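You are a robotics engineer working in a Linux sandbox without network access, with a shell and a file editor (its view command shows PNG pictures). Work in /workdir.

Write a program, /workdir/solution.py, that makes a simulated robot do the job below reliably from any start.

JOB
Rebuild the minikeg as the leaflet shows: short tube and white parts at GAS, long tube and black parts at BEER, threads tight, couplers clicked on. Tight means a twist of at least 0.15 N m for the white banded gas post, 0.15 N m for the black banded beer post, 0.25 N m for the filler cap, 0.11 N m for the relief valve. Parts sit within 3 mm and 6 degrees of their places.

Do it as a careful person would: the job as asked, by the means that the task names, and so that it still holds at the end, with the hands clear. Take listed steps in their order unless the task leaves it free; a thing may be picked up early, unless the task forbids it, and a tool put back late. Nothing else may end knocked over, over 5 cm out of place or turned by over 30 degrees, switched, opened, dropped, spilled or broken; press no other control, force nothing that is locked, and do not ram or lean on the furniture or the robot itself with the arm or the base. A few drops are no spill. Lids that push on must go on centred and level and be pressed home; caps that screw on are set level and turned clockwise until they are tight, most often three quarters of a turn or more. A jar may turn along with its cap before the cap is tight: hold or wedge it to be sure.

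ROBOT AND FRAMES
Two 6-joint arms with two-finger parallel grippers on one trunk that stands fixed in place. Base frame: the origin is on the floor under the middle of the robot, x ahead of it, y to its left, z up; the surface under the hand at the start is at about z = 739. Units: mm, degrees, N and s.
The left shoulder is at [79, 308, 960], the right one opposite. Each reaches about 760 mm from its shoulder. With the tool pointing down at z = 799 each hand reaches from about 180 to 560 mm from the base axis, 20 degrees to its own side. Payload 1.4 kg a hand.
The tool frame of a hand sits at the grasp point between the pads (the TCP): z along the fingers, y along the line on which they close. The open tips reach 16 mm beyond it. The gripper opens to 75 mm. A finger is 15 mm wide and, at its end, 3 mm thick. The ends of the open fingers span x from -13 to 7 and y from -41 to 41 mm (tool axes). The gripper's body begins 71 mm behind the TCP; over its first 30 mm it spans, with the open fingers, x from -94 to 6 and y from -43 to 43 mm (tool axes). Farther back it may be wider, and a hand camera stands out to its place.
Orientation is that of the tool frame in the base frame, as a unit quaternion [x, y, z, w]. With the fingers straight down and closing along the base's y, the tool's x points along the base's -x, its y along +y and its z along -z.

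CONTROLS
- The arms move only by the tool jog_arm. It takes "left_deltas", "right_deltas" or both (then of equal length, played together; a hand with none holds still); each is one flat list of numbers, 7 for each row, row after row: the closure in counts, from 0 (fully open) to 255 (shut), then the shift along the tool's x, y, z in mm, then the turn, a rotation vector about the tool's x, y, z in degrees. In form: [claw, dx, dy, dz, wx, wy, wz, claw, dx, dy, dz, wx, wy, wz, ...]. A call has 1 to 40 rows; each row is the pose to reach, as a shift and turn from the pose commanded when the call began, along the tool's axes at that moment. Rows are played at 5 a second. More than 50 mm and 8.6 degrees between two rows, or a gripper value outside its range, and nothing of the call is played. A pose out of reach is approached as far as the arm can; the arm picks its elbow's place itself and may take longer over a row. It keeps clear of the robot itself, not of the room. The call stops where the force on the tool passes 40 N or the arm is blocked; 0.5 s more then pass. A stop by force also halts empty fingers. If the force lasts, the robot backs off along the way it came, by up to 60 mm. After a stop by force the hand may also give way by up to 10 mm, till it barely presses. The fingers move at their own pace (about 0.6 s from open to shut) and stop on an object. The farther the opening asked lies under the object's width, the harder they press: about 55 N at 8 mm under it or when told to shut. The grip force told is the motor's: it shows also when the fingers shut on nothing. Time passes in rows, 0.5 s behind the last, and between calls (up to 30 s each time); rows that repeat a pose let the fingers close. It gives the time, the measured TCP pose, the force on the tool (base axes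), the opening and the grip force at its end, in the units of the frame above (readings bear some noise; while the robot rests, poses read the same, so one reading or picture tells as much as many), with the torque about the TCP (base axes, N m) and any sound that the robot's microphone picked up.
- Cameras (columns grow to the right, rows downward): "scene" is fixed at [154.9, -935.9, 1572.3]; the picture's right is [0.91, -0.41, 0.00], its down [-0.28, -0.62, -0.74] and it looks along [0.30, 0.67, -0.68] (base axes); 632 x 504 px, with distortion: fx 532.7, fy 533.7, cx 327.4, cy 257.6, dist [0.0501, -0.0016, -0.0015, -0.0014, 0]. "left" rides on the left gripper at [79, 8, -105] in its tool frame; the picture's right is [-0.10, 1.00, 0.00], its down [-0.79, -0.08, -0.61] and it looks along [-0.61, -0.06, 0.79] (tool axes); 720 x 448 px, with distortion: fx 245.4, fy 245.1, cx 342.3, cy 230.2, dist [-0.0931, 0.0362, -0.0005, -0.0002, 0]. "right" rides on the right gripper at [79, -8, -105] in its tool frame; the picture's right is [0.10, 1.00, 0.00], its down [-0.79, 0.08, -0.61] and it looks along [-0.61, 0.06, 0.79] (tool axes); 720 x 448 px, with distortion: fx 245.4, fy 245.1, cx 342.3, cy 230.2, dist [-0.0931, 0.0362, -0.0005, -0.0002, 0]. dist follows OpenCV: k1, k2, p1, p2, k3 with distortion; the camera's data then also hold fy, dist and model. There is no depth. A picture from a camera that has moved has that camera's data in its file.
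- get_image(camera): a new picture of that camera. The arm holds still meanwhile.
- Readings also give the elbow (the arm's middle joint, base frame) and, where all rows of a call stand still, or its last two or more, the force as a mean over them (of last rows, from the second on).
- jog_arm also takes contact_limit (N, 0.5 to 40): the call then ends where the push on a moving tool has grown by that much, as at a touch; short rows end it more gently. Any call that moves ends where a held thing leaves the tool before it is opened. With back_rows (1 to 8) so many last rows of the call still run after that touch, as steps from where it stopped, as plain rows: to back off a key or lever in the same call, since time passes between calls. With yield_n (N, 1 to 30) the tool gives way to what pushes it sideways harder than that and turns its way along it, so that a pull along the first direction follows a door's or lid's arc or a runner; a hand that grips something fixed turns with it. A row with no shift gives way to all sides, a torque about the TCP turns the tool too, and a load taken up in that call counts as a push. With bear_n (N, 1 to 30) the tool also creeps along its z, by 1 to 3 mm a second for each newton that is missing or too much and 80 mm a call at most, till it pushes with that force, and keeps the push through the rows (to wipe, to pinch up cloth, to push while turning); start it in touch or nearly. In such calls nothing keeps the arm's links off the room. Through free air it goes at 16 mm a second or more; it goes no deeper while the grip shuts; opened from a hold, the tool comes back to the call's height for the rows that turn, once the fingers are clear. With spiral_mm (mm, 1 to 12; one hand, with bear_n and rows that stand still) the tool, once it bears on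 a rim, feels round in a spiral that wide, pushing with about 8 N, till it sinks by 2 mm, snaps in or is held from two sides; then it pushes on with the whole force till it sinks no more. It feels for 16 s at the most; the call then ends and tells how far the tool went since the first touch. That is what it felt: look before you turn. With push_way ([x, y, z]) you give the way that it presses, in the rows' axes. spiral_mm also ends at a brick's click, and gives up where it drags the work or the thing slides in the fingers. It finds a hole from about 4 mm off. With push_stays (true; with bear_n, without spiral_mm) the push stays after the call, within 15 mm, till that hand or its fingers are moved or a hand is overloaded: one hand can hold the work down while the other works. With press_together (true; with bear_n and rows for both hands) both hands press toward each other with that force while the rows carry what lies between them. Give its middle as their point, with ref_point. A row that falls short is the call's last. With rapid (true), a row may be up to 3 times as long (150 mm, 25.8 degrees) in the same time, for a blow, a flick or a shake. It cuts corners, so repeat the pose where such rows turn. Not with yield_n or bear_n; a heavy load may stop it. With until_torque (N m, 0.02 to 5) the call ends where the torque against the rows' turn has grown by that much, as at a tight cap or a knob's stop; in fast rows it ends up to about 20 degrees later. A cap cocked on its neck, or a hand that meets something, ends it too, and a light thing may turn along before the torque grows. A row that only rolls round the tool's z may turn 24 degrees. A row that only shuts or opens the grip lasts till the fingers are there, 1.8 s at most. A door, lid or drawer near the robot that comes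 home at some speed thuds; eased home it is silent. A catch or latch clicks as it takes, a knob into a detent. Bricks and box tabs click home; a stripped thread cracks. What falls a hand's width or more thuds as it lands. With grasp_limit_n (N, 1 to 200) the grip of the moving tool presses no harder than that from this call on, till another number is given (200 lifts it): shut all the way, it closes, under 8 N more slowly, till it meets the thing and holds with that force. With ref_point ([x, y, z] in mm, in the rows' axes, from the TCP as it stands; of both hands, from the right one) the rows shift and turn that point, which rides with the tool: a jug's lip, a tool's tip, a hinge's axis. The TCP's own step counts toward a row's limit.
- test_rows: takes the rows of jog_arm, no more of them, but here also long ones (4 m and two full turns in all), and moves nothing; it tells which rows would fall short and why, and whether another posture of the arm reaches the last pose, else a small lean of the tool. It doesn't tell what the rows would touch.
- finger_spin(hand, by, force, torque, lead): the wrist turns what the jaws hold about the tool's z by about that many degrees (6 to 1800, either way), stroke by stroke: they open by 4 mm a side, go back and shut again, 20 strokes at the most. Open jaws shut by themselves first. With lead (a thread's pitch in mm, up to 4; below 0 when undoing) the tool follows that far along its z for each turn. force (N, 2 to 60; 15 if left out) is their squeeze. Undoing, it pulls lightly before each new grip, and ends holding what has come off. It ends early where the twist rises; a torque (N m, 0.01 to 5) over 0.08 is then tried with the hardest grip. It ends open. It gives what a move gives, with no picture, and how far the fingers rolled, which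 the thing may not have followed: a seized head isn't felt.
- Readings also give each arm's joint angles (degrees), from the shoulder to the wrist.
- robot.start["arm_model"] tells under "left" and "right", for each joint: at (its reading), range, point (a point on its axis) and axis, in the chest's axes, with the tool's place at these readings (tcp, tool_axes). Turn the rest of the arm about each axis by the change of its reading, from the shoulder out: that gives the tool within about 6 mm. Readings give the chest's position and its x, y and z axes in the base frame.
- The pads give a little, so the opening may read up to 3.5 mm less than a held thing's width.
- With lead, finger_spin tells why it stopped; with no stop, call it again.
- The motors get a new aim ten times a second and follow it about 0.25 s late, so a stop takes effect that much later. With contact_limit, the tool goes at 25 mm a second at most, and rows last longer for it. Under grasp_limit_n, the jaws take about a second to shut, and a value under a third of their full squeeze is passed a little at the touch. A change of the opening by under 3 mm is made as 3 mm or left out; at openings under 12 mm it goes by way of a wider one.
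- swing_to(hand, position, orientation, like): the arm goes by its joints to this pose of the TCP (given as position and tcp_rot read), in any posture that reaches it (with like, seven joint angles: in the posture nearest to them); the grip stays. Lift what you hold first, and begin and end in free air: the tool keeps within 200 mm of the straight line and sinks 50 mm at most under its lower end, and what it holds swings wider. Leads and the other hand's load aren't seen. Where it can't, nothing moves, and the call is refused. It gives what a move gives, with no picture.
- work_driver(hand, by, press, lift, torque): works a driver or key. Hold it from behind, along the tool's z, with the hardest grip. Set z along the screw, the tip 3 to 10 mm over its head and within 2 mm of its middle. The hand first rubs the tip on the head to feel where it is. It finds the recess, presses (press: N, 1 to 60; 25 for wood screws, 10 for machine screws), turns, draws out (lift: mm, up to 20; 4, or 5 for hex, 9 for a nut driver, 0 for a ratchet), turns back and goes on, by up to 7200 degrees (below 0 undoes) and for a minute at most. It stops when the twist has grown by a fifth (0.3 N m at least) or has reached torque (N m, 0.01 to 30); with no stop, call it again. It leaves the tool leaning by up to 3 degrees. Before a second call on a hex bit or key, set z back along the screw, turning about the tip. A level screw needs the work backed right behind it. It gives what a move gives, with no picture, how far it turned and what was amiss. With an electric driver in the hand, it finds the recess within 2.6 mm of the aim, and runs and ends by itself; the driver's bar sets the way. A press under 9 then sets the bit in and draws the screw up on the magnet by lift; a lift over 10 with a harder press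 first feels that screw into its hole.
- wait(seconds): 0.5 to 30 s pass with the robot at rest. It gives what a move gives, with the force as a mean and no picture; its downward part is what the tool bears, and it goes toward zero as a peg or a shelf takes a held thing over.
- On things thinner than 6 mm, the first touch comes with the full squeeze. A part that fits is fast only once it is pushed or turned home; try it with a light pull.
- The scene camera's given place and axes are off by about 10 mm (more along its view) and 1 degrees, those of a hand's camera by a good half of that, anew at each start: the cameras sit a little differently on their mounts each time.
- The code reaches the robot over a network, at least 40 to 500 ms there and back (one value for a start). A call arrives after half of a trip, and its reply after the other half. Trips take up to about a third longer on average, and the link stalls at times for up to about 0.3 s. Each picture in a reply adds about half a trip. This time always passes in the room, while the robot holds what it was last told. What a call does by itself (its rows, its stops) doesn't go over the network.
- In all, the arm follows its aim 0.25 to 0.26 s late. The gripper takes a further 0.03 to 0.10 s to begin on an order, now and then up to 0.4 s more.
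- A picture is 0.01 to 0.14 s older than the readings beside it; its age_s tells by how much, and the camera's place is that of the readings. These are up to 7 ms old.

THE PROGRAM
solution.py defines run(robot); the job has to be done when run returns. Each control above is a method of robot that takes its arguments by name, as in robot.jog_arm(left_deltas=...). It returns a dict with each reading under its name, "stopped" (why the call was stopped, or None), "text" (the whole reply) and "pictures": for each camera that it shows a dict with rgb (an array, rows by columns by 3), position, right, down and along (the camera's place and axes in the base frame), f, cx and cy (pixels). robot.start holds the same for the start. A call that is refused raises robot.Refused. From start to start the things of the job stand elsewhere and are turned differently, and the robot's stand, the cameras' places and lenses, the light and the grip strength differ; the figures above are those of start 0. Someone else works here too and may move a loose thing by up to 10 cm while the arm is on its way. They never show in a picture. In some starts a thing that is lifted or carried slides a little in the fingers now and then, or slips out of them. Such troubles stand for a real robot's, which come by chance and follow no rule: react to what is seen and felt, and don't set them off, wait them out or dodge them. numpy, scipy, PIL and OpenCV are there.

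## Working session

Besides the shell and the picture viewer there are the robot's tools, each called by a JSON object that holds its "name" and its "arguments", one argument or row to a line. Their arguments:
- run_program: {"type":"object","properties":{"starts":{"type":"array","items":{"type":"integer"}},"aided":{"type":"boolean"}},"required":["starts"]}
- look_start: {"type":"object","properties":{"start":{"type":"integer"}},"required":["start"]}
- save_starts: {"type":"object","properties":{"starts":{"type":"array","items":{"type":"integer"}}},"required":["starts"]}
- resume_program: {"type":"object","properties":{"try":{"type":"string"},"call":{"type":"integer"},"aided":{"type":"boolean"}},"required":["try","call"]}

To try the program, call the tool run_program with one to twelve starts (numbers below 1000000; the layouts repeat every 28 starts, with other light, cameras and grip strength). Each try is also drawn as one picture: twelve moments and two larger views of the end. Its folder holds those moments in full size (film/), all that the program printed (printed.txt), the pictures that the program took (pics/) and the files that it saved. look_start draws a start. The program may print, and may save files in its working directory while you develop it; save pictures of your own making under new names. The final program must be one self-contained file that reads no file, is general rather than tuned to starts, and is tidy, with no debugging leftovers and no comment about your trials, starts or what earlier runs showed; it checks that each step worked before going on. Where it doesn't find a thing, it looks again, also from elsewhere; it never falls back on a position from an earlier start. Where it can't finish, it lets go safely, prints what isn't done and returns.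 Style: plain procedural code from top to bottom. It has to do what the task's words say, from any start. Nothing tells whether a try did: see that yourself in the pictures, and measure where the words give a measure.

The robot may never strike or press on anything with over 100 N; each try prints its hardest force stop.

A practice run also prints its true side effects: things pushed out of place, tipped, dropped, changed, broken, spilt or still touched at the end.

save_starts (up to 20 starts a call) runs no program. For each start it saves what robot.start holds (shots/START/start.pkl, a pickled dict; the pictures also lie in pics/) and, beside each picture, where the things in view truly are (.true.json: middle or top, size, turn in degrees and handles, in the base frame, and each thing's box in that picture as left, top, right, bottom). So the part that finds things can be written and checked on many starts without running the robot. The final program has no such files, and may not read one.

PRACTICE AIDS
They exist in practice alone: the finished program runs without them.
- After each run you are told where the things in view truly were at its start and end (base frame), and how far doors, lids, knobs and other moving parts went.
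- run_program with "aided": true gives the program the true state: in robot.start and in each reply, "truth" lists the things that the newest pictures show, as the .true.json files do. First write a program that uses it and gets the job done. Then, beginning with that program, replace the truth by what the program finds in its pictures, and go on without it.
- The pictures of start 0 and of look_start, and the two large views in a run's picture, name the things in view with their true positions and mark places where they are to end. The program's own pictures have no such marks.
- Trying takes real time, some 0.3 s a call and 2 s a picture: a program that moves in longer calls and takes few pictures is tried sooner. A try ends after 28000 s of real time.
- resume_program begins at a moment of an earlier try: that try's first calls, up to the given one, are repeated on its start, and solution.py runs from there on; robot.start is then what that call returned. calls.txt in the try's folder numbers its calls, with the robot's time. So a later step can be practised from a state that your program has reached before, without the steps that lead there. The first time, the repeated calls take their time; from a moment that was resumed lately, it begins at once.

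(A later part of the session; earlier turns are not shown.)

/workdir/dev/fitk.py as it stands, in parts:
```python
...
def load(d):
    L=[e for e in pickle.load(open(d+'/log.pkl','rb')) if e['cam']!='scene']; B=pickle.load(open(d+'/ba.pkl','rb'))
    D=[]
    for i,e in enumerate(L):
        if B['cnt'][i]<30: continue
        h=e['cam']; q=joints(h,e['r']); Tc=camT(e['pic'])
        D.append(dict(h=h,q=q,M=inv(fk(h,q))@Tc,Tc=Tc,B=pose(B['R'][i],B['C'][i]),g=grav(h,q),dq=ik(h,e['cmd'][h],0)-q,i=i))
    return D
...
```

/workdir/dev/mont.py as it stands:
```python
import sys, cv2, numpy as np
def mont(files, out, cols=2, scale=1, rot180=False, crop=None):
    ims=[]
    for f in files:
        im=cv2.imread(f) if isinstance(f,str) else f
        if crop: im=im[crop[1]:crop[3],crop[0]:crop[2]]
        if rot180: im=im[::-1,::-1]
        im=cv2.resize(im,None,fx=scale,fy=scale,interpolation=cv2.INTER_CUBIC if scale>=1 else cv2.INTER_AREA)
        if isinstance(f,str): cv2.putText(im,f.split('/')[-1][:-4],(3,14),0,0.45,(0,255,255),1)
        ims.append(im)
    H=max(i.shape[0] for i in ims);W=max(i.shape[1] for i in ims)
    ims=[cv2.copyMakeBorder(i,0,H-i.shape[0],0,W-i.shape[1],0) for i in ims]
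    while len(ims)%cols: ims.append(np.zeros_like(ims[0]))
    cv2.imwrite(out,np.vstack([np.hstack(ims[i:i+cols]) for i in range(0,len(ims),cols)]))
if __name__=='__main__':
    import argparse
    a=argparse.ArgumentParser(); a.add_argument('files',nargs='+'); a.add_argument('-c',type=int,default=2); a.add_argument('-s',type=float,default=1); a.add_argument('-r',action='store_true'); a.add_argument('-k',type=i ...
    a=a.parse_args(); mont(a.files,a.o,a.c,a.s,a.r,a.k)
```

```bash
cd /workdir && cat dev/off.py; for r in 016_start8 024_start8 025_start8 028_start8; do echo == $r; grep -v "turned\|  test" runs/$r/notes.txt | cut -c1-190 | head -70; done
```

```text
import glob,pickle,sys,time,json,os
sys.path.insert(0,'/workdir/dev')
for _f in sorted(glob.glob('/workdir/src/*.py')): exec(compile(open(_f).read(),_f,'exec'))
from mont import mont
np.set_printoptions(precision=2,suppress=True,linewidth=170)
def overlay(view,sets,centre=None,half=60,scale=4,gamma=1):
    im=view['rgb'][...,::-1]
    im=(255*(np.clip(im,0,255)/255)**gamma).astype(np.uint8)
    if centre is None: u0=v0=0
    else:
        c=pixels(view,centre); u0,v0=int(np.clip(c[0],0,im.shape[1]))-half,int(np.clip(c[1],0,im.shape[0]))-half
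        im=cv2.copyMakeBorder(im,half,half,half,half,0)[v0+half:v0+3*half,u0+half:u0+3*half]
    im=cv2.resize(im,None,fx=scale,fy=scale,interpolation=cv2.INTER_CUBIC)
    for P,col in zip(sets,[(0,255,0),(0,0,255),(255,255,0),(255,0,255)]*9):
        for u,v in np.clip((pixels(view,P)-[u0,v0]+.5)*scale-.5,-99,9999): cv2.circle(im,(int(round(u)),int(round(v))),0 if scale<2 else 1,col,-1)
    return im[::-1,::-1].copy() if view['name']!='scene' else im
def start_truth(s):
    th={}
    for c in ('scene','left','right'):
        for t in json.load(open(f'/workdir/shots/{s}/pics/000_{c}.true.json'))['things']: th[t['name'],tuple(t['centre'])]=t
    return list(th.values())
def load_run(d, ck='end'):
    d=d if os.path.isdir(d) else '/workdir/runs/'+d
    L=pickle.load(open(d+'/log.pkl','rb'))
    n,st=pickle.load(open(d+'/ck_%s.pkl'%ck,'rb'))
    for k,v in st.items():
        if k in globals():
            g=globals()[k]; g.clear(); (g.update if isinstance(g,dict) else g.extend)(v)
    robot_link['readings']=[c['r'] for c in L['calls'] if c['n']<=n and 'clock' in c['r']][-1]
    L['dir']=d
    fs=sorted(glob.glob(d+'/pics/*.png'),key=lambda f:int(os.path.basename(f).split('_')[0]))
    for v,f in zip(L['views'][::-1],fs[::-1]): v['file']=f; assert v['name'] in f
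    return L
def get_view(L,v,replace=True):
    if isinstance(v,int): v=[x for x in L['views'] if x['n']==v][0]
    f=v['file']
    v=dict(v,rgb=cv2.imread(f)[...,::-1].astype(np.float32))
    v['brightness']=float(np.median(v['rgb'][::8,::8]))
    if not replace: errors.update(v['errors']); keg.update(v['keg'])
    place_view(v)
    if keg['pose'] is not None: v['cylinders']=keg_cylinders(keg['pose'])
    return v
def run_truth(L):
    th={}
    for c in L['calls']:
        for t in c['r'].get('truth') or []: th[t['name'],tuple(t['centre'])]=t
    return list(th.values())
def truth_frame(th):
    k=[t for t in th if t['name']=='minikeg'][0]
    return keg['pose']@inverse(pose(rz(k['yaw']),np.array(k['centre'])+[0,0,LID_HEIGHT-76]))
KIND={'short gas tube':'short tube','long beer tube':'long tube','poppet valve':'poppet','white banded gas post':'gas post','black banded beer post':'beer post','sealing ring':'ring','filler cap':'cap','relief valve':'valve','gas coupler':'gas coupler','beer coupler':'beer coupler'}
def truth_pose(t,F,yaw=None):
    R=rz(t['yaw'] if yaw is None else yaw)@ry(t['tilt'])
    return F@pose(R,t['centre'])@shift(-Z*length_of(KIND[t['name']])/2)
def note(*a): pass
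def outline_pts(v,kind,T):
    P=apply(T,part_outline(kind)(apply(inverse(T),v['camera'][:3,3]))[:,:3]); return P[visible(v,P)]
def zoom(v,c,mm=30,px=320,sets=(),up=Z,gamma=1):
    """virtual camera looking at c"""
    e=v['camera'][:3,3]; f=unit(c-e); r=unit(np.cross(f,up)); d=np.cross(f,r)
    g=np.linspace(-mm,mm,px); P=c+g[None,:,None]*r+g[:,None,None]*d
    im=sample(v['rgb'],pixels(v,P),cv2.INTER_CUBIC)[...,::-1]
    im=(255*(np.clip(im,0,255)/255)**gamma).astype(np.uint8).copy()
    for Q,col in zip(sets,[(0,255,0),(0,0,255),(255,255,0),(255,0,255)]*9):
        w=np.asarray(Q).reshape(-1,3)-e; w=w*(norm(c-e)/(w@f))[:,None]
        for a,b in np.clip((np.c_[w@r,w@d]+mm)/(2*mm)*(px-1),-9,9999): cv2.circle(im,(int(round(a)),int(round(b))),1 if px/mm>7 else 0,col,-1)
    cv2.putText(im,str(v.get('n','')),(2,12),0,.45,(0,255,255),1)
    return im
== 016_start8
  63   90.0 CHECKPOINT survey
  63   90.0 PLAN short tube left 15 3.27
  70  100.6 pick fit short tube 0.59 269 [-0.4   1.07 -0.61 -0.25 -0.67  0.  ]
  73  105.3 at grasp [-0.45  0.5  -1.29  0.04 -0.08 -0.06]
  74  107.4 width 12.00 21.20
  75  109.7 lifted 12.00 None
  79  125.0   anchor left 0.82 286 [ 0.33  0.31  0.15  0.07 -0.02 -0.07]
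  80  125.0   anchor right 0.84 301 [ 0.47  0.39  0.32 -0.02 -0.03  0.1 ]
  80  125.0 held fit 0.63 183 [-0.28  0.06  0.08 -0.46  1.05  0.01]
  82  128.0 settle 0.45
  83  128.0   anchor left 0.81 285 [ 0.23  0.03  0.06 -0.05 -0.08 -0.15]
  84  128.0   anchor right 0.84 298 [ 0.58  0.33  0.26 -0.02 -0.06  0.08]
  84  128.0 held fit 0.63 183 [ 0.12 -0.21  0.01 -0.05  0.1   0.  ]
  92  137.4 settle 0.51
  92  137.4  tip [ 0.17  0.48 18.23] axis [-0.16 -0.19] F [-0.3, -0.2, 1.3] w 12.00 None []
  92  137.4 TRUTH short gas tube [-47. -28.  19.] tilt 0 yaw -157.00
  92  137.4 CHECKPOINT lined short tube
  93  139.3 6 tip [-0.36 -0.12  9.82] axis [-0.04 -0.06] F [1.0, -0.8, 1.9] w 12.00 None []
  94  141.4 38 tip [  0.09   0.01 -21.55] axis [-0.15 -0.16] F [-0.1, -0.6, 2.4] w 12.00 None []
  95  141.4   anchor left 0.73 259 [ 0.1  -0.13  0.35  0.1  -0.13 -0.13]
  96  141.4   anchor right 0.83 284 [ 0.58  0.35  0.18  0.01 -0.02  0.13]
  96  141.4 held fit 0.70 62 [ 0.44  0.07 -0.21  0.51 -0.4   0.  ]
  96  141.4  tip [ -0.21   0.63 -21.76] axis [ 0.36 -0.56] F [-0.1, -0.6, 2.4] w 12.00 None []
  96  141.4 TRUTH short gas tube [-47. -28. -21.] tilt 0 yaw -158.00
  96  141.4 CHECKPOINT down short tube
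 100  145.1 TRUTH short gas tube [-47. -28. -35.] tilt 0 yaw -158.00
 100  145.1 CHECKPOINT done short tube
 100  145.1 PLAN long tube left 42 3.81
 107  157.1 pick fit long tube 0.57 450 [-1.4   1.23 -0.44  0.03 -0.18  0.  ]
 110  162.4 at grasp [-0.1  -0.22  0.49 -0.03  0.03 -0.17]
 111  164.1 width 12.50 20.40
 112  166.3 lifted 12.20 None
 116  179.1   anchor left 0.81 154 [-0.48  0.34  0.97  0.11  0.33  0.32]
 117  179.1   anchor right 0.82 194 [-0.41  0.46  1.87  0.07  0.13  0.13]
 117  179.1 held fit 0.57 354 [ 0.15 -0.51  1.94 -0.8  -0.07  0.01]
 120  183.3 settle 0.74
 121  183.3   anchor left 0.80 164 [-0.08  0.19  1.    0.07  0.33  0.25]
 122  183.3   anchor right 0.80 192 [-0.48  0.49  1.85  0.11  0.12  0.17]
 122  183.3 held fit 0.55 363 [ 0.18  0.08 -0.1  -0.2   0.12 -0.  ]
 127  189.3 settle 0.39
 127  189.3  tip [ 0.29  0.26 18.75] axis [-0.48 -0.12] F [1.7, -1.2, 1.7] w 12.20 None []
 127  189.3 TRUTH long beer tube [ 49. -28.  18.] tilt 0 yaw -138.00
 127  189.3 CHECKPOINT lined long tube
 128  191.2 6 tip [-1.19 -0.24  9.4 ] axis [-0.02 -0.08] F [0.5, -0.1, 1.8] w 12.20 None []
 129  195.3 116 tip [ -1.21   0.   -99.59] axis [ 0.26 -0.02] F [0.5, 0.0, 1.6] w 12.00 None []
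 130  195.3   anchor left 0.74 222 [-0.52  0.31  0.97  0.16 -0.26 -0.21]
 131  195.3   anchor right 0.74 145 [-0.3   0.35  1.84 -0.02  0.06  0.11]
 131  195.3 held fit 0.58 72 [-0.03 -0.   -2.52  1.44  0.1   0.  ]
 131  195.3  tip [  -2.84   -0.11 -102.08] axis [1.7  0.05] F [0.5, 0.0, 1.6] w 12.00 None []
 131  195.3 TRUTH long beer tube [  49.  -28. -101.] tilt 0 yaw -128.00
 131  195.3 CHECKPOINT down long tube
 135  199.1 TRUTH long beer tube [  49.  -28. -113.] tilt 0 yaw -128.00
 135  199.1 CHECKPOINT done long tube
 135  199.1 PLAN poppet left 15 4.19
 142  211.3 pick fit poppet 0.57 242 [-0.39  0.41 -0.79 -0.88 -0.73  0.  ]
 146  218.0 at grasp [-0.43 -0.22  0.02 -0.1  -0.23  0.02]
 147  219.9 width 9.80 34.80
 148  222.0 lifted 9.80 None
 152  242.3   anchor left 0.78 251 [ 0.45 -0.24  0.57  0.16 -0.1  -0.08]
 153  242.3   anchor right 0.79 106 [-0.62 -0.23 -0.68  0.15 -0.08  0.04]
 153  242.3 held fit 0.62 140 [-0.03  1.04  1.08 -2.74 -2.9  -0.  ]
 154  244.3 settle 0.44
 155  244.3   anchor left 0.81 245 [ 0.38 -0.24 -0.13  0.15 -0.26 -0.17]
 156  244.3   anchor right 0.79 105 [-0.67 -0.26 -0.6   0.11 -0.04  0.18]
 156  244.3 held fit 0.58 130 [ 0.09 -0.28  0.74 -0.36  0.13 -0.  ]
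 159  248.1 settle 0.09
 159  248.1  tip [ 0.   -0.09 21.15] axis [-0.24  0.28] F [1.0, 0.8, 1.8] w 9.80 None []
 159  248.1 TRUTH poppet valve [-47.  -28.   21.5] tilt 5 yaw -107.00
 159  248.1 CHECKPOINT lined poppet
 160  250.0 6 tip [-0.7   0.62 11.68] axis [0.02 0.02] F [1.2, -1.3, 2.4] w 9.80 None []
== 024_start8
 197  308.9 PLAN gas post right [75  0] 7.50
 204  321.2 pick fit gas post 0.53 489 [-0.01 -1.01 -1.78 -0.96 -1.78  0.12] [0.53 0.42 0.52 0.42]
 207  326.9 at grasp [-0.95  0.09  0.47 -0.18 -0.07  0.16]
 208  328.4 width 24.80 26.10
 209  330.6 lifted 24.80 None
 213  342.4   anchor left 0.78 156 [-1.57  0.13  0.46 -0.05 -0.42 -0.13]
 214  342.4   anchor right 0.20 249 [ 0.45 -2.19  1.02 -0.16  0.2   0.  ]
 214  342.4 held fit 0.43 334 [ 3.12 -0.18 -1.85  0.03  2.17 -0.07] [0.43 0.42 0.33 0.29 0.29 0.28]
 217  347.7 settle 0.39
 218  347.7   anchor left 0.77 140 [-1.56  0.14  0.39 -0.1  -0.43 -0.06]
 219  347.7   anchor right 0.13 295 [-0.04 -0.54 -0.88  0.06 -0.07  0.01]
 219  347.7 held fit 0.34 327 [-2.32 -1.29 -1.3  -0.3   2.19  1.36] [0.34 0.32 0.3  0.31 0.27 0.25]
 221  350.6 settle 0.32
 221  350.6  tip [ 0.19 -0.25 18.85] axis [1.42 2.22] F [0.2, -0.4, 0.9] w 24.80 None ["right joints allow a turn about the tool's z of: [100.0, -130.0]"]
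 221  350.6 TRUTH white banded gas post [-48.  -27.   17.5] tilt 1 yaw -164.00
 221  350.6 CHECKPOINT lined gas post
 222  352.4 6 tip [ 0.35  0.83 14.7 ] axis [ 0.64 -0.86] F [-1.7, -2.0, 4.2] w 24.80 None ["right joints allow a turn about the tool's z of: [100.0, -130.0]"]
 223  354.4 10 tip [-0.45  2.1  13.96] axis [ 1.28 -1.42] F [-3.4, -4.8, 4.7] w 24.80 None ["right joints allow a turn about the tool's z of: [100.0, -130.0]"]
 224  356.4 12 tip [-1.38  3.32 13.01] axis [ 1.11 -1.52] F [-3.6, -4.9, 5.9] w 24.80 None ["right joints allow a turn about the tool's z of: [100.0, -130.0]"]
 225  356.4   anchor left 0.71 131 [-1.64  0.24  0.39 -0.04 -0.43 -0.11]
 226  356.4   anchor right 0.13 293 [-1.71 -1.18  0.2  -0.14  0.41 -0.1 ]
 226  356.4 held fit 0.45 221 [ 0.48 -1.52 -0.9   0.46 10.86 -3.54] [0.45 0.44 0.28 0.46 0.28 0.34]
 226  356.4  tip [ 1.68  0.39 11.91] axis [-4.69  8.28] F [-3.6, -4.9, 5.9] w 24.80 None ["right joints allow a turn about the tool's z of: [100.0, -130.0]"]
 226  356.4 TRUTH white banded gas post [-49.  -24.   12.5] tilt 9 yaw -167.00
 226  356.4 CHECKPOINT down gas post
 230  361.7   anchor left 0.78 144 [-1.5   0.14  0.46 -0.11 -0.41 -0.13]
 231  361.7   anchor right 0.14 285 [ 0.22 -0.47  1.17  0.02  0.05 -0.06]
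 231  361.7 TRUTH white banded gas post [-49.  -27.    8.5] tilt 6 yaw -165.00
 231  361.7 REST 0.50 [ 0.07 -0.56  7.  ] [-3.45  3.38]
 231  361.7 CHECKPOINT done gas post
 231  361.7 stroke left 15 10.00
 242  388.3 TRUTH white banded gas post [-48.  -29.    8.5] tilt 4 yaw -15.00
 249  406.1 TRUTH white banded gas post [-48.  -27.    4.5] tilt 0 yaw 134.00
 257  425.7 TRUTH white banded gas post [-48.  -27.    4.5] tilt 0 yaw -73.00
 263  445.3 TRUTH white banded gas post [-48.  -27.    3.5] tilt 0 yaw 79.00
 270  466.9 TRUTH white banded gas post [-48.  -27.    2.5] tilt 0 yaw -128.00
 276  486.1 TRUTH white banded gas post [-48.  -27.    1.5] tilt 0 yaw 25.00
 283  502.6 TRUTH white banded gas post [-47.52 -27.83   1.5 ] tilt 0 yaw -20.00
 285  509.3 CHECKPOINT post1
 285  509.3 PLAN beer post left [60  0] 6.14
 291  516.6 pick fit beer post 0.58 383 [-1.32  0.39 -1.66 -0.28  0.04  0.28] [0.57 0.57 0.58 0.39]
 295  524.0 at grasp [-0.76  0.15 -0.46  0.09 -0.04  0.06]
 296  525.7 width 25.00 27.30
 297  528.0 lifted 25.00 None
 301  540.5   anchor left 0.72 208 [-1.7   0.33  1.32  0.25 -0.07 -0.51]
 302  540.5   anchor right 0.79 123 [-0.94  0.7   1.14 -0.03 -0.24 -0.15]
 302  540.5 held fit 0.51 266 [ 0.58 -0.11  0.03 -0.74 -2.04  1.28] [0.51 0.49 0.46 0.42 0.36 0.36]
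 305  545.8 settle 0.57
 306  545.8   anchor left 0.54 236 [-1.95  0.58  1.76  0.43 -0.06 -0.73]
 307  545.8   anchor right 0.77 121 [-0.89  0.51  1.53 -0.08 -0.15 -0.08]
 307  545.8 held fit 0.53 317 [ 0.17 -1.09 -0.78  1.04  2.84 -1.6 ] [0.51 0.52 0.48 0.53 0.35 0.37]
 315  555.1 settle 0.51
 315  555.1  tip [-0.51 -0.05 18.2 ] axis [0.66 3.  ] F [-1.3, -0.7, -0.1] w 25.00 None ["left joints allow a turn about the tool's z of: [120.0, -110.0]"]
 315  555.1 TRUTH black banded beer post [ 48.45 -25.16  19.5 ] tilt 2 yaw 134.00
 315  555.1 CHECKPOINT lined beer post
 316  557.1 6 tip [-0.1   0.32 12.03] axis [-0.25 -0.04] F [-1.1, 1.3, 3.6] w 25.00 None ["left joints allow a turn about the tool's z of: [120.0, -110.0]"]
 317  558.8 10 tip [ 0.13  0.19 11.77] axis [-0.4  -0.16] F [-2.7, 3.4, 6.4] w 25.00 None ["left joints allow a turn about the tool's z of: [120.0, -110.0]"]
 318  560.7 12 tip [ 0.09  0.33 11.6 ] axis [-0.54 -0.27] F [-3.7, 4.4, 6.4] w 25.00 None ["left joints allow a turn about the tool's z of: [120.0, -110.0]"]
 319  560.7   anchor left 0.40 221 [ 0.94  2.06  0.2  -0.46 -0.11  0.51]
 320  560.7   anchor right 0.78 123 [-0.68  0.57  1.42 -0.11 -0.18 -0.01]
 320  560.7 held fit 0.51 308 [-0.8  -1.01 -1.14 -0.68  0.9   1.23] [0.51 0.51 0.49 0.49 0.42 0.33]
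 320  560.7  tip [-0.05 -0.73 12.64] axis [ 1.09 -0.64] F [-3.7, 4.4, 6.4] w 25.00 None ["left joints allow a turn about the tool's z of: [120.0, -110.0]"]
 320  560.7 TRUTH black banded beer post [ 48.  -28.   13.5] tilt 1 yaw 134.00
 320  560.7 CHECKPOINT down beer post
 324  565.3   anchor left 0.76 182 [-2.8   0.53  1.35  0.28  0.01 -0.35]
 325  565.3   anchor right 0.78 111 [-0.82  0.68  1.23 -0.02 -0.22 -0.09]
 325  565.3 TRUTH black banded beer post [ 49.  -27.    8.5] tilt 6 yaw 134.00
 325  565.3 REST 0.41 [-2.   -1.55  6.86] [5.01 2.99]
 325  565.3 CHECKPOINT done beer post
 325  565.3 stroke right 15 10.00
== 025_start8
 444  814.2 stroke right 15 10.00
 452  837.0 TRUTH keg [388.0, -68.0, 814.0] -91.00
 452  837.0 TRUTH black banded beer post [ 48.48 -27.16   1.5 ] tilt 0 yaw -84.00
 458  847.7 TRUTH keg [388.0, -68.0, 814.0] -91.00
 458  847.7 TRUTH black banded beer post [ 48.48 -27.16   1.5 ] tilt 0 yaw -121.00
 459  850.0 stroke right 10 10.00
 466  863.6 TRUTH keg [388.0, -68.0, 814.0] -91.00
 466  863.6 TRUTH filler cap [-0.63 35.99 14.  ] tilt 0 yaw 174.00
 472  874.0 TRUTH keg [388.0, -68.0, 814.0] -91.00
 472  874.0 TRUTH filler cap [-0.63 35.99 14.  ] tilt 0 yaw 132.00
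 473  876.4 CHECKPOINT cap
 473  876.4 PLAN valve left [75  0] 8.16
 480  886.5 pick fit valve 0.41 333 [ 0.94  0.18 -3.91 -0.39  0.18  0.01] [0.41 0.4 ]
 483  894.2 at grasp [ 0.11 -0.14 -2.1  -0.18 -0.15  0.22]
 484  895.7 width 20.00 22.50
 485  897.8 lifted 20.00 None
 490  908.0 held fit 0.43 201 [-2.81  0.7  -1.9  -0.31  2.11  1.16] [0.43 0.43 0.4  0.43 0.35 0.24]
 499  918.8 settle 2.17
 501  918.8 held fit 0.43 152 [ 2.26 -1.71 -0.91 -0.    1.45 -0.1 ] [0.43 0.43 0.31 0.44 0.31 0.41]
 509  928.1 settle 0.79
 509  928.1  tip [ 0.64  0.46 39.81] axis [2.13 1.7 ] F [1.8, -1.2, -2.0] w 20.00 None []
 509  928.1 TRUTH relief valve [-1.61 34.98 40.  ] tilt 2 yaw 46.00
 509  928.1 CHECKPOINT lined valve
 510  929.8 2 tip [ 1.41  1.61 39.1 ] axis [-0.56 -0.54] F [-0.3, -1.0, 3.2] w 20.00 None []
 511  931.5 4 tip [ 1.85  1.68 37.37] axis [-0.53 -0.86] F [-1.1, 1.1, 2.5] w 20.00 None []
 512  933.1 6 tip [ 1.92  1.73 37.05] axis [-0.7  -0.95] F [-1.7, 0.7, 5.2] w 20.00 None []
 513  935.1 8 tip [ 1.84  1.96 37.01] axis [-0.86 -1.16] F [-2.5, 1.1, 4.8] w 20.00 None []
 515  935.1 held fit 0.42 124 [-0.53  1.1  -2.64  0.01  1.95 -0.22] [0.41 0.42 0.3  0.39 0.38 0.31]
 515  935.1  tip [-1.08  0.58 37.54] axis [0.38 0.36] F [-2.5, 1.1, 4.8] w 20.00 None []
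 515  935.1 TRUTH relief valve [-0.63 35.99 37.  ] tilt 0 yaw 53.00
 515  935.1 CHECKPOINT down valve
 520  939.6 TRUTH relief valve [-0.63 35.99 37.  ] tilt 0 yaw 53.00
 520  939.6 REST 0.42 [-0.6   0.94 38.42] [-0.09 -1.46]
 520  939.6 CHECKPOINT done valve
 520  939.6 CHECKPOINT end
== 028_start8
 577 1051.2 platform 0.38 784 [ 1.81  0.   -3.18  0.    0.    1.5 ]
 577 1051.2 box [150. 210.   1.] 0.60
 577 1051.2 box [25. 70.  9.] 0.63
 577 1051.2 box [30. 60. 18.] 0.58
 577 1051.2 survey 20 [] []
 577 1051.2 MAP beer co 4 gas cou 2 valve 2
 577 1051.2 CHECKPOINT survey
 577 1051.2 PLAN valve left [-48  12] 7.65
 581 1074.6 pick fit valve 0.70 155 [-0.7  -2.58 -2.37  1.25 -0.58  1.13] -16.92 -16.92
 584 1079.8 pick fit valve 0.71 157 [-0.34 -1.42  0.94 -0.01  0.   -0.02] -91.38 -91.38
 590 1088.8 at grasp [-1.56  0.43 -1.4   0.37 -0.16 -0.15] width 20.00
 596 1104.2 held fit 0.58 266 [ 3.16 -0.74 -1.02  0.97  0.63  1.08] [0.55 0.58 0.54 0.55 0.44 0.51]
 598 1107.7 settle 0.52
 600 1107.7 held fit 0.59 268 [ 0.56  0.05  0.12 -0.11 -1.64 -0.19] [0.59 0.57 0.57 0.57 0.46 0.4 ]
 608 1117.2 settle 0.52
 608 1117.2  tip [ 0.34  0.39 40.27] axis [ 1.04 -0.55] F [-2.5, -0.1, -0.9] w 20.00 None []
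 608 1117.2 TRUTH relief valve [ 0.37 36.01 41.  ] tilt 3 yaw -17.00
 608 1117.2 CHECKPOINT lined valve
 609 1118.9 3 tip [-0.17 -0.02 34.43] axis [ 1.12 -0.43] F [0.2, 0.4, 1.7] w 20.00 None []
 610 1120.6 7 tip [ 0.41  0.51 30.93] axis [ 0.14 -0.45] F [-0.1, -1.1, 1.7] w 20.00 None []
 612 1120.6 held fit 0.58 254 [-0.73  0.21  0.08  0.97  2.26  1.2 ] [0.58 0.58 0.56 0.59 0.46 0.56]
 612 1120.6  tip [ 1.07  0.78 30.71] axis [-2.46 -1.31] F [-0.1, -1.1, 1.7] w 20.00 None []
 612 1120.6 TRUTH relief valve [-0.63 35.99 32.  ] tilt 0 yaw -16.00
 612 1120.6 CHECKPOINT down valve
 617 1126.0 TRUTH relief valve [-0.63 35.99 32.  ] tilt 0 yaw -16.00
 617 1126.0 REST 0.61 [ 0.46 -0.2  30.62] [-1.42  0.64]
 617 1126.0 CHECKPOINT done valve
 617 1126.0 stroke right 9 20.00
 627 1145.5 TRUTH relief valve [-0.63 35.99 31.  ] tilt 0 yaw -135.00
 634 1160.1 TRUTH relief valve [-0.63 35.99 31.  ] tilt 0 yaw 104.00
 640 1173.2 TRUTH relief valve [-0.63 35.99 31.  ] tilt 0 yaw -16.00
 647 1185.7 TRUTH relief valve [-0.63 35.99 30.  ] tilt 0 yaw -135.00
 654 1199.1 TRUTH relief valve [-0.63 35.99 30.  ] tilt 0 yaw 104.00
 661 1211.8 TRUTH relief valve [-0.63 35.99 29.  ] tilt 0 yaw -15.00
 667 1222.9 TRUTH relief valve [-0.63 35.99 29.  ] tilt 0 yaw -135.00
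 674 1236.2 TRUTH relief valve [-0.63 35.99 29.  ] tilt 0 yaw 105.00
 681 1249.8 TRUTH relief valve [-0.63 35.99 28.  ] tilt 0 yaw -13.00
 686 1255.9 TRUTH relief valve [-0.63 35.99 28.  ] tilt 0 yaw -16.00
 693 1263.3 TRUTH relief valve [-0.63 35.99 28.  ] tilt 0 yaw -20.00
 694 1265.7 CHECKPOINT end
```

View /workdir/start0/pics/000_scene.png

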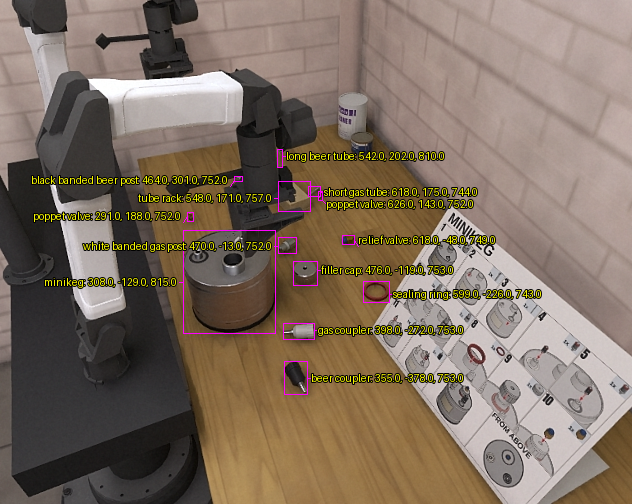

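```bash
cd /workdir && grep -h -A32 "PLAN ring" runs/024_start8/notes.txt | grep -v "anchor\|CHECK" | cut -c1-130; grep -h -A26 "PLAN cap" runs/024_start8/notes.txt | grep -v "anchor\|CHECK" | cut -c1-130 | tail -12; grep -v CHECK runs/029_start8/notes.txt | cut -c1-140; cut -c1-150 runs/032_start8/notes.txt; grep "turned\|test" runs/028_start8/notes.txt | cut -c1-110 | tail -14
```

```text
 373  702.1 PLAN ring right [0 0] 8.43
 379  709.5 pick fit ring 0.67 398 [ 0.8  -0.59  0.88  0.34 -0.52  0.  ] [0.67 0.67]
 382  716.1 at grasp [ 0.07  0.31 -0.08 -0.12  0.06 -0.06]
 383  718.3 width 5.20 12.90
 384  720.6 lifted 5.50 None
 389  735.7 held fit 0.69 323 [ 2.94  1.45  1.37  0.25 -0.8  -0.  ] [0.69 0.69 0.67 0.68 0.43 0.41]
 392  740.4 settle 0.61
 394  740.4 held fit 0.68 324 [ 2.07 -0.52  0.15  0.05 -0.33 -0.  ] [0.66 0.68 0.66 0.67 0.36 0.42]
 398  745.4 settle 0.12
 398  745.4  tip [ 0.08  0.09 26.03] axis [-0.96 -0.9 ] F [2.3, 1.6, -0.6] w 5.50 None ["right joints allow a turn about the tool'
 398  745.4 TRUTH sealing ring [ 1.37 36.03 26.  ] tilt 1 yaw 1.00
 399  747.1 2 tip [-1.74  0.07 23.  ] axis [ 0.23 -0.28] F [-0.1, 0.3, 2.3] w 5.50 None ["right joints allow a turn about the tool
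 400  748.7 4 tip [-0.45  0.11 19.21] axis [ 0.07 -0.05] F [1.7, 1.5, 2.1] w 5.50 None ["right joints allow a turn about the tool'
 402  748.7 held fit 0.64 280 [-0.4   0.48  0.46 -0.15 -0.39  0.17] [0.63 0.63 0.62 0.63 0.64 0.5 ]
 402  748.7  tip [-0.19  0.87 18.79] axis [-0.19 -0.36] F [1.7, 1.5, 2.1] w 5.50 None ["right joints allow a turn about the tool's
 402  748.7 TRUTH sealing ring [ 0.37 36.01 19.  ] tilt 2 yaw 1.00
 407  753.4 TRUTH sealing ring [ 0.37 36.01  1.  ] tilt 0 yaw 2.00
 407  753.4 REST 0.37 [ 0.01  1.4  21.23] [-1.48  3.13]
 407  753.4 PLAN cap right [15  0] 4.53
 414  764.7 pick fit cap 0.49 450 [ 1.05 -0.3   0.42 -0.06 -0.99  0.  ] [0.48 0.49]
 417  771.4 at grasp [ 0.22 -0.    1.39 -0.07  0.1   0.16]
 427  796.3 settle 0.37
 429  796.3 held fit 0.52 289 [ 0.27  0.16 -0.49 -0.04 -0.72  0.01] [0.52 0.52 0.5  0.51 0.34 0.34]
 433  801.3 settle 0.32
 433  801.3  tip [-0.1  -0.3  25.25] axis [ 0.42 -0.68] F [1.9, 1.4, -0.7] w 53.00 None ["right joints allow a turn about the tool
 433  801.3 TRUTH filler cap [-0.63 35.99 26.  ] tilt 1 yaw -53.00
 434  803.0 4 tip [ 1.01 -0.66 19.39] axis [-0.08  0.04] F [-2.0, -1.9, -1.6] w 53.00 None ["right joints allow a turn about the t
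 435  804.7 8 tip [ 0.48 -0.8  15.97] axis [-0.13  0.  ] F [-0.4, -1.2, 0.3] w 53.00 None ["right joints allow a turn about the to
 436  806.4 12 tip [ 0.67 -0.27 14.4 ] axis [-0.06 -0.03] F [1.4, 0.6, 3.0] w 53.00 None ["right joints allow a turn about the too
 437  808.1 16 tip [ 0.45 -0.34 14.19] axis [-0.06 -0.04] F [4.5, 2.9, 7.1] w 53.00 None ["right joints allow a turn about the too
 439  808.1 held fit 0.55 290 [-0.18  0.18  0.45 -0.04  0.37  0.01] [0.55 0.55 0.55 0.54 0.37 0.36]
 439  808.1  tip [ 0.21 -0.32 13.78] axis [-0.2  0.3] F [4.5, 2.9, 7.1] w 53.00 None ["right joints allow a turn about the tool's 
 439  808.1 TRUTH filler cap [-0.63 35.99 15.  ] tilt 0 yaw -52.00
 694 1265.7 DETOUR gas coupler right [98.57  8.59 -0.58 -0.11  1.3   0.96] 6.36 [ 411.14 -322.22  754.56] [-0.37 -0.93 -0.07]
 697 1270.8 pick fit gas coupler 0.59 247 [-3.74  2.13  6.4  -0.31 -0.7  -0.2 ] 2282.77 -1489.73
 700 1274.1 pick fit gas coupler 0.58 237 [-0.11  0.14  0.12 -0.13 -0.3  -0.01] 2151.03 -1479.21
 703 1279.6 at grasp [ 0.84 -0.2  -1.07 -0.01 -0.04 -0.05] width 26.00
 710 1292.5 PLAN gas coupler right [-55   0] 6.36
 713 1297.3 pick fit gas coupler 0.63 261 [ 5.32 -8.44  4.74 -0.34  0.14 -1.64] 1915.22 -1209.34
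 716 1302.6 pick fit gas coupler 0.59 260 [ 0.19 -0.46 -0.02 -0.08  0.04 -0.15] 1793.35 -1164.78
 719 1308.0 at grasp [-0.64  0.03 -0.35 -0.26  0.22  0.11] width 25.80
 725 1328.3 held fit 0.47 452 [-5.    0.59  6.05 -0.2   1.68 -0.29] [0.47 0.46 0.47 0.4  0.38 0.31]
 727 1331.5 settle 0.64
 729 1331.5 held fit 0.47 442 [0.45 0.03 0.15 1.16 0.38 1.54] [0.47 0.47 0.47 0.46 0.4  0.44]
 730 1333.5 settle 0.22
 730 1333.5  tip [-0.09  0.2  43.54] axis [ 1.68 -0.66] F [1.2, 2.2, -2.1] w 25.80 None []
 730 1333.5 TRUTH gas coupler [-46.52 -27.82  45.  ] tilt 3 yaw 125.00
 732 1336.6 4 tip [-0.81  0.75 39.04] axis [ 2.55 -0.9 ] F [0.5, -0.6, 1.5] w 25.50 None []
 733 1336.6 TRUTH gas coupler [-47.54 -26.83  40.  ] tilt 3 yaw 125.00
 734 1338.7 10 tip [-1.25  1.31 33.21] axis [ 0.6  -0.51] F [-1.0, -5.4, 0.0] w 25.50 None []
 735 1338.7 TRUTH gas coupler [-48.56 -25.85  34.  ] tilt 3 yaw 125.00
 736 1340.7 14 tip [-0.93  1.33 28.33] axis [ 0.5  -0.46] F [-0.7, -0.2, 0.4] w 25.50 None []
 737 1340.7 TRUTH gas coupler [-48.56 -25.85  29.  ] tilt 3 yaw 125.00
 738 1342.7 18 tip [-1.59  1.32 26.4 ] axis [ 0.71 -0.54] F [0.6, 0.5, 2.7] w 25.50 None []
 739 1342.7 TRUTH gas coupler [-48.56 -25.85  28.  ] tilt 3 yaw 125.00
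 740 1344.6 22 tip [-1.47  1.9  26.01] axis [ 0.74 -1.01] F [-0.8, 0.0, 4.3] w 25.50 None []
 741 1344.6 TRUTH gas coupler [-48.56 -25.85  27.  ] tilt 3 yaw 125.00
 742 1347.0 26 tip [-0.57  2.95 25.58] axis [ 0.61 -1.92] F [-0.8, -0.7, 3.9] w 25.50 None []
 743 1347.0 TRUTH gas coupler [-48.56 -25.85  27.  ] tilt 2 yaw 125.00
 744 1349.5 30 tip [-0.34  3.31 25.28] axis [ 0.29 -2.58] F [-2.4, -2.8, 5.6] w 25.50 None []
 745 1349.5 TRUTH gas coupler [-49.54 -26.87  27.  ] tilt 2 yaw 125.00
 749 1354.3 TRUTH gas coupler [-48.52 -27.85  27.  ] tilt 0 yaw 121.00
 749 1354.3 left 9 10.00
 755 1367.9 TRUTH gas coupler [-48. -28.  27.] tilt 1 yaw 112.00
 756 1369.4 10 [ 0.23  0.03 -1.  ] [6.1, -5.2, 6.1] None []
 757 1370.7 20 [-0.3   0.07 -2.02] [4.2, -4.3, 8.6] None []
 758 1372.0 30 [-0.31  0.17 -2.8 ] [3.8, -4.0, 11.6] None []
 759 1373.2 40 [-0.74 -0.04 -3.66] [1.7, -2.1, 15.7] None []
 760 1374.5 50 [-0.98  0.43 -5.04] [1.0, -2.0, 16.8] None ['heard: snap']
 761 1375.8 60 [-0.94  0.2  -5.92] [0.6, 0.9, 19.4] None []
 762 1377.2 70 [-0.88  0.22 -6.72] [-0.8, 0.9, 23.2] None []
 763 1378.5 80 [-1.32 -0.46 -7.62] [-3.3, 2.7, 26.1] None []
 764 1379.7 90 [ -1.84   0.13 -11.22] [-3.4, 3.5, 28.4] None []
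 765 1381.0 100 [ -2.39   1.05 -14.43] [-4.5, 3.3, 31.5] None []
 766 1384.1 [-0.53 -0.37 -1.45] [-5.8, 5.6, 1.0] None []
 767 1385.2 [-1.    0.6  -1.15]
 768 1385.2 TRUTH gas coupler [-48. -28.  26.] tilt 0 yaw 112.00
 769 1387.6 [-3.06  2.4  43.31]
 770 1387.6 TRUTH keg [387.0, -68.0, 814.0] -90.00
 770 1387.6 TRUTH gas coupler [-48. -28.  26.] tilt 0 yaw 112.00
 770 1387.6 CHECKPOINT end
 625 1144.3 turned 119.78 19.50 [-5.2, -4.0, -2.8] [-0.04, 0.0, 0.05] False []
 632 1159.0 turned 239.73 19.20 [-5.9, -4.2, -0.1] [0.17, -0.05, 0.1] False []
 638 1172.1 turned 359.53 19.50 [-4.5, -4.9, 0.0] [-0.01, 0.09, 0.02] False []
 645 1184.6 turned 479.35 19.20 [-3.4, -5.4, -1.0] [0.04, -0.02, 0.08] False []
 652 1198.0 turned 599.15 19.20 [-5.4, -4.2, 0.3] [0.03, 0.07, 0.05] False []
 659 1210.7 turned 718.92 19.50 [-4.9, -5.6, 0.3] [0.16, -0.04, 0.08] False []
 665 1221.8 turned 838.43 19.20 [-5.7, -4.7, 0.3] [0.12, -0.03, 0.08] False []
 672 1235.2 turned 958.10 19.20 [-5.7, -5.5, 0.8] [0.1, 0.06, 0.06] False []
 679 1248.6 turned 1077.03 19.20 [-2.2, -0.7, 0.4] [0.07, 0.02, 0.22] False []
 684 1254.8 turned 1080.77 19.20 [-7.9, -2.5, -3.6] [-0.01, 0.06, -0.27] True []
 690 1261.0   test 5 [0.05, -0.03, 0.23] [6.1, 2.2, 3.0] 1.52 []
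 691 1262.2   test 10 [0.04, 0.07, 0.41] [5.9, 1.6, 2.6] 2.40 []
 691 1262.2 turned 1088.69 19.20 [5.9, 1.6, 2.6] [0.04, 0.07, 0.41] True []
```

```bash
cd /workdir && python3 - <<'E'
import pickle
L=pickle.load(open('runs/032_start8/log.pkl','rb'))
for c in L['calls']:
    if 'snap' in c['r']['text']:
        print({k:(v if k!='truth' else '...') for k,v in c['r'].items()}); break
print(L['truth'][:3])
E
cat dev/p2.py; ls runs/032_start8 runs/012_start3
```

```text
{'stopped': None, 'text': "clock: 1374.5\nleft_position: [349.7, -25.3, 926.7]\nleft_tcp_rot: [0.427, 0.895, -0.07, 0.112]\nleft_force: [1.0, -2.0, 16.8]\nleft_torque: [0.36, 0.16, -0.05]\nleft_gripper_width: 25.5\nleft_grip_force: 59.8\nleft_joint angles: [47.7, 33.1, 0.0, 73.2, 58.8, 87.5, -3.1]\nleft_elbow: [171.1, 179.1, 1180.9]\nright_position: [229.1, -470.7, 994.1]\nright_tcp_rot: [0.421, 0.903, -0.039, 0.079]\nright_force: [-0.7, 2.9, -0.5]\nright_torque: [-0.01, 0.03, 0.02]\nright_gripper_width: 40.2\nright_grip_force: 0.1\nright_joint angles: [-45.4, -6.5, 0.0, 106.6, 69.9, 91.1, 4.6]\nright_elbow: [53.0, -293.0, 1221.9]\nleft joints allow a turn about the tool's z of: [120.0, -120.0]\nchest position: [-0.1, -0.0, 960.0]\nchest axes: [[1.0, 0.0, 0.0003], [0.0, 1.0, 0.0], [-0.0003, 0.0, 1.0]]\nheard: snap", 'clock': 1374.5, 'left_position': [349.7, -25.3, 926.7], 'left_tcp_rot': [0.427, 0.895, -0.07, 0.112], 'left_force': [1.0, -2.0, 16.8], 'left_torque': [0.36, 0.16, -0.05], 'left_gripper_width': 25.5, 'left_grip_force': 59.8, 'left_joint angles': [47.7, 33.1, 0.0, 73.2, 58.8, 87.5, -3.1], 'left_elbow': [171.1, 179.1, 1180.9], 'right_position': [229.1, -470.7, 994.1], 'right_tcp_rot': [0.421, 0.903, -0.039, 0.079], 'right_force': [-0.7, 2.9, -0.5], 'right_torque': [-0.01, 0.03, 0.02], 'right_gripper_width':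 40.2, 'right_grip_force': 0.1, 'right_joint angles': [-45.4, -6.5, 0.0, 106.6, 69.9, 91.1, 4.6], 'right_elbow': [53.0, -293.0, 1221.9], "left joints allow a turn about the tool's z of": [120.0, -120.0], 'chest position': [-0.1, -0.0, 960.0], 'chest axes': [[1.0, 0.0, 0.0003], [0.0, 1.0, 0.0], [-0.0003, 0.0, 1.0]], 'heard': 'snap', 'truth': '...'}
[{'name': 'minikeg', 'centre': [387.0, -68.0, 814.0], 'size': [174.0, 171.0, 152.0], 'yaw': -90.0, 'tilt': 0, 'foot_top_z': [738.0, 890.0]}, {'name': 'sealing ring', 'centre': [423.0, -68.0, 872.0], 'size': [55.0, 54.0, 8.0], 'yaw': 2.0, 'tilt': 0, 'foot_top_z': [868.0, 876.0]}, {'name': 'white banded gas post', 'centre': [359.0, -20.0, 889.0], 'size': [26.0, 26.0, 41.0], 'yaw': -20.0, 'tilt': 0, 'foot_top_z': [869.0, 910.0]}]
exec(open('/workdir/dev/off.py').read())
base=dict(obstacles)
GOAL={'short tube':(GAS,15),'long tube':(BEER,15),'poppet':(GAS,17),'poppet2':(BEER,17),'gas post':(GAS,15),'beer post':(BEER,15),'ring':(NECK,23),'cap':(NECK,23),'valve':(NECK,36),'gas coupler':(GAS,41),'beer coupler':(BEER,41)}
FIT={'gas post':('gas post',GAS,0),'beer post':('beer post',BEER,0),'poppet':('poppet',GAS,10.5),'poppet2':('poppet',BEER,10.5),'cap':('cap',NECK,8.5),'valve':('valve',NECK,28.5),'gas coupler':('gas coupler',GAS,21)}
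def setup(s):
    th=start_truth(s); k=[t for t in th if t['name']=='minikeg'][0]
    st=pickle.load(open(f'shots/{s}/start.pkl','rb')); take_readings(st)
    keg['pose']=pose(rz(k['yaw']),np.array(k['centre'])+[0,0,53]); keg['fitted']=[]
    obstacles.clear(); obstacles.update(base); parts.clear(); del obstacles['unseen'],obstacles['beyond']
    obstacles['bench']=(shift((500,0,bench_z()-100)),(900,1500,100))
    for t in th:
        if t['name'] in KIND: k=KIND[t['name']]; put_down_on_map(k+('2' if k in parts else ''),k,truth_pose(t,np.eye(4)))
        elif t['name']!='minikeg': obstacles[t['name']]=(pose(rz(t['yaw']),t['centre']),np.array(t['size'])/2)
if __name__=='__main__':
  for s in eval(sys.argv[1]):
    setup(s); out=[]; t=time.time()
    for name,(place,mouth) in GOAL.items():
        if name not in parts: continue
        o=''
        try:
          for k in range(3):
            plan=plan_move(name,parts[name]['pose'],on_keg(place,mouth))
            if plan['cost']<12: break
            plan=plan_detour(name,on_keg(place,mouth)); o+='D%s%.0f'%(plan['hand'][0],plan['style'][0]); o+='[%.0f]'%clearance(plan['hand'],joints_for(plan['hand'],plan['tool']),surroundings(plan['hand'],('bench',name),False),plan['opening']); put_down_on_map(name,parts[name]['kind'],plan['goal'])
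          o+='%s%s/%.0f'%(plan['hand'][0],plan['style'][0],plan['cost'])
        except KeyError: o+='FAIL'
        out.append(o); del obstacles[name]
        if name in FIT: keg['fitted'].append(FIT[name])
    print(s,'%.0fs'%(time.time()-t),' '.join(out),flush=True)
runs/012_start3:
calls.txt
ck_end.pkl
film
film.png
log.pkl
notes.txt
pics
printed.txt
solution.py

runs/032_start8:
calls.txt
ck_end.pkl
film
film.png
log.pkl
notes.txt
pics
printed.txt
solution.py
```

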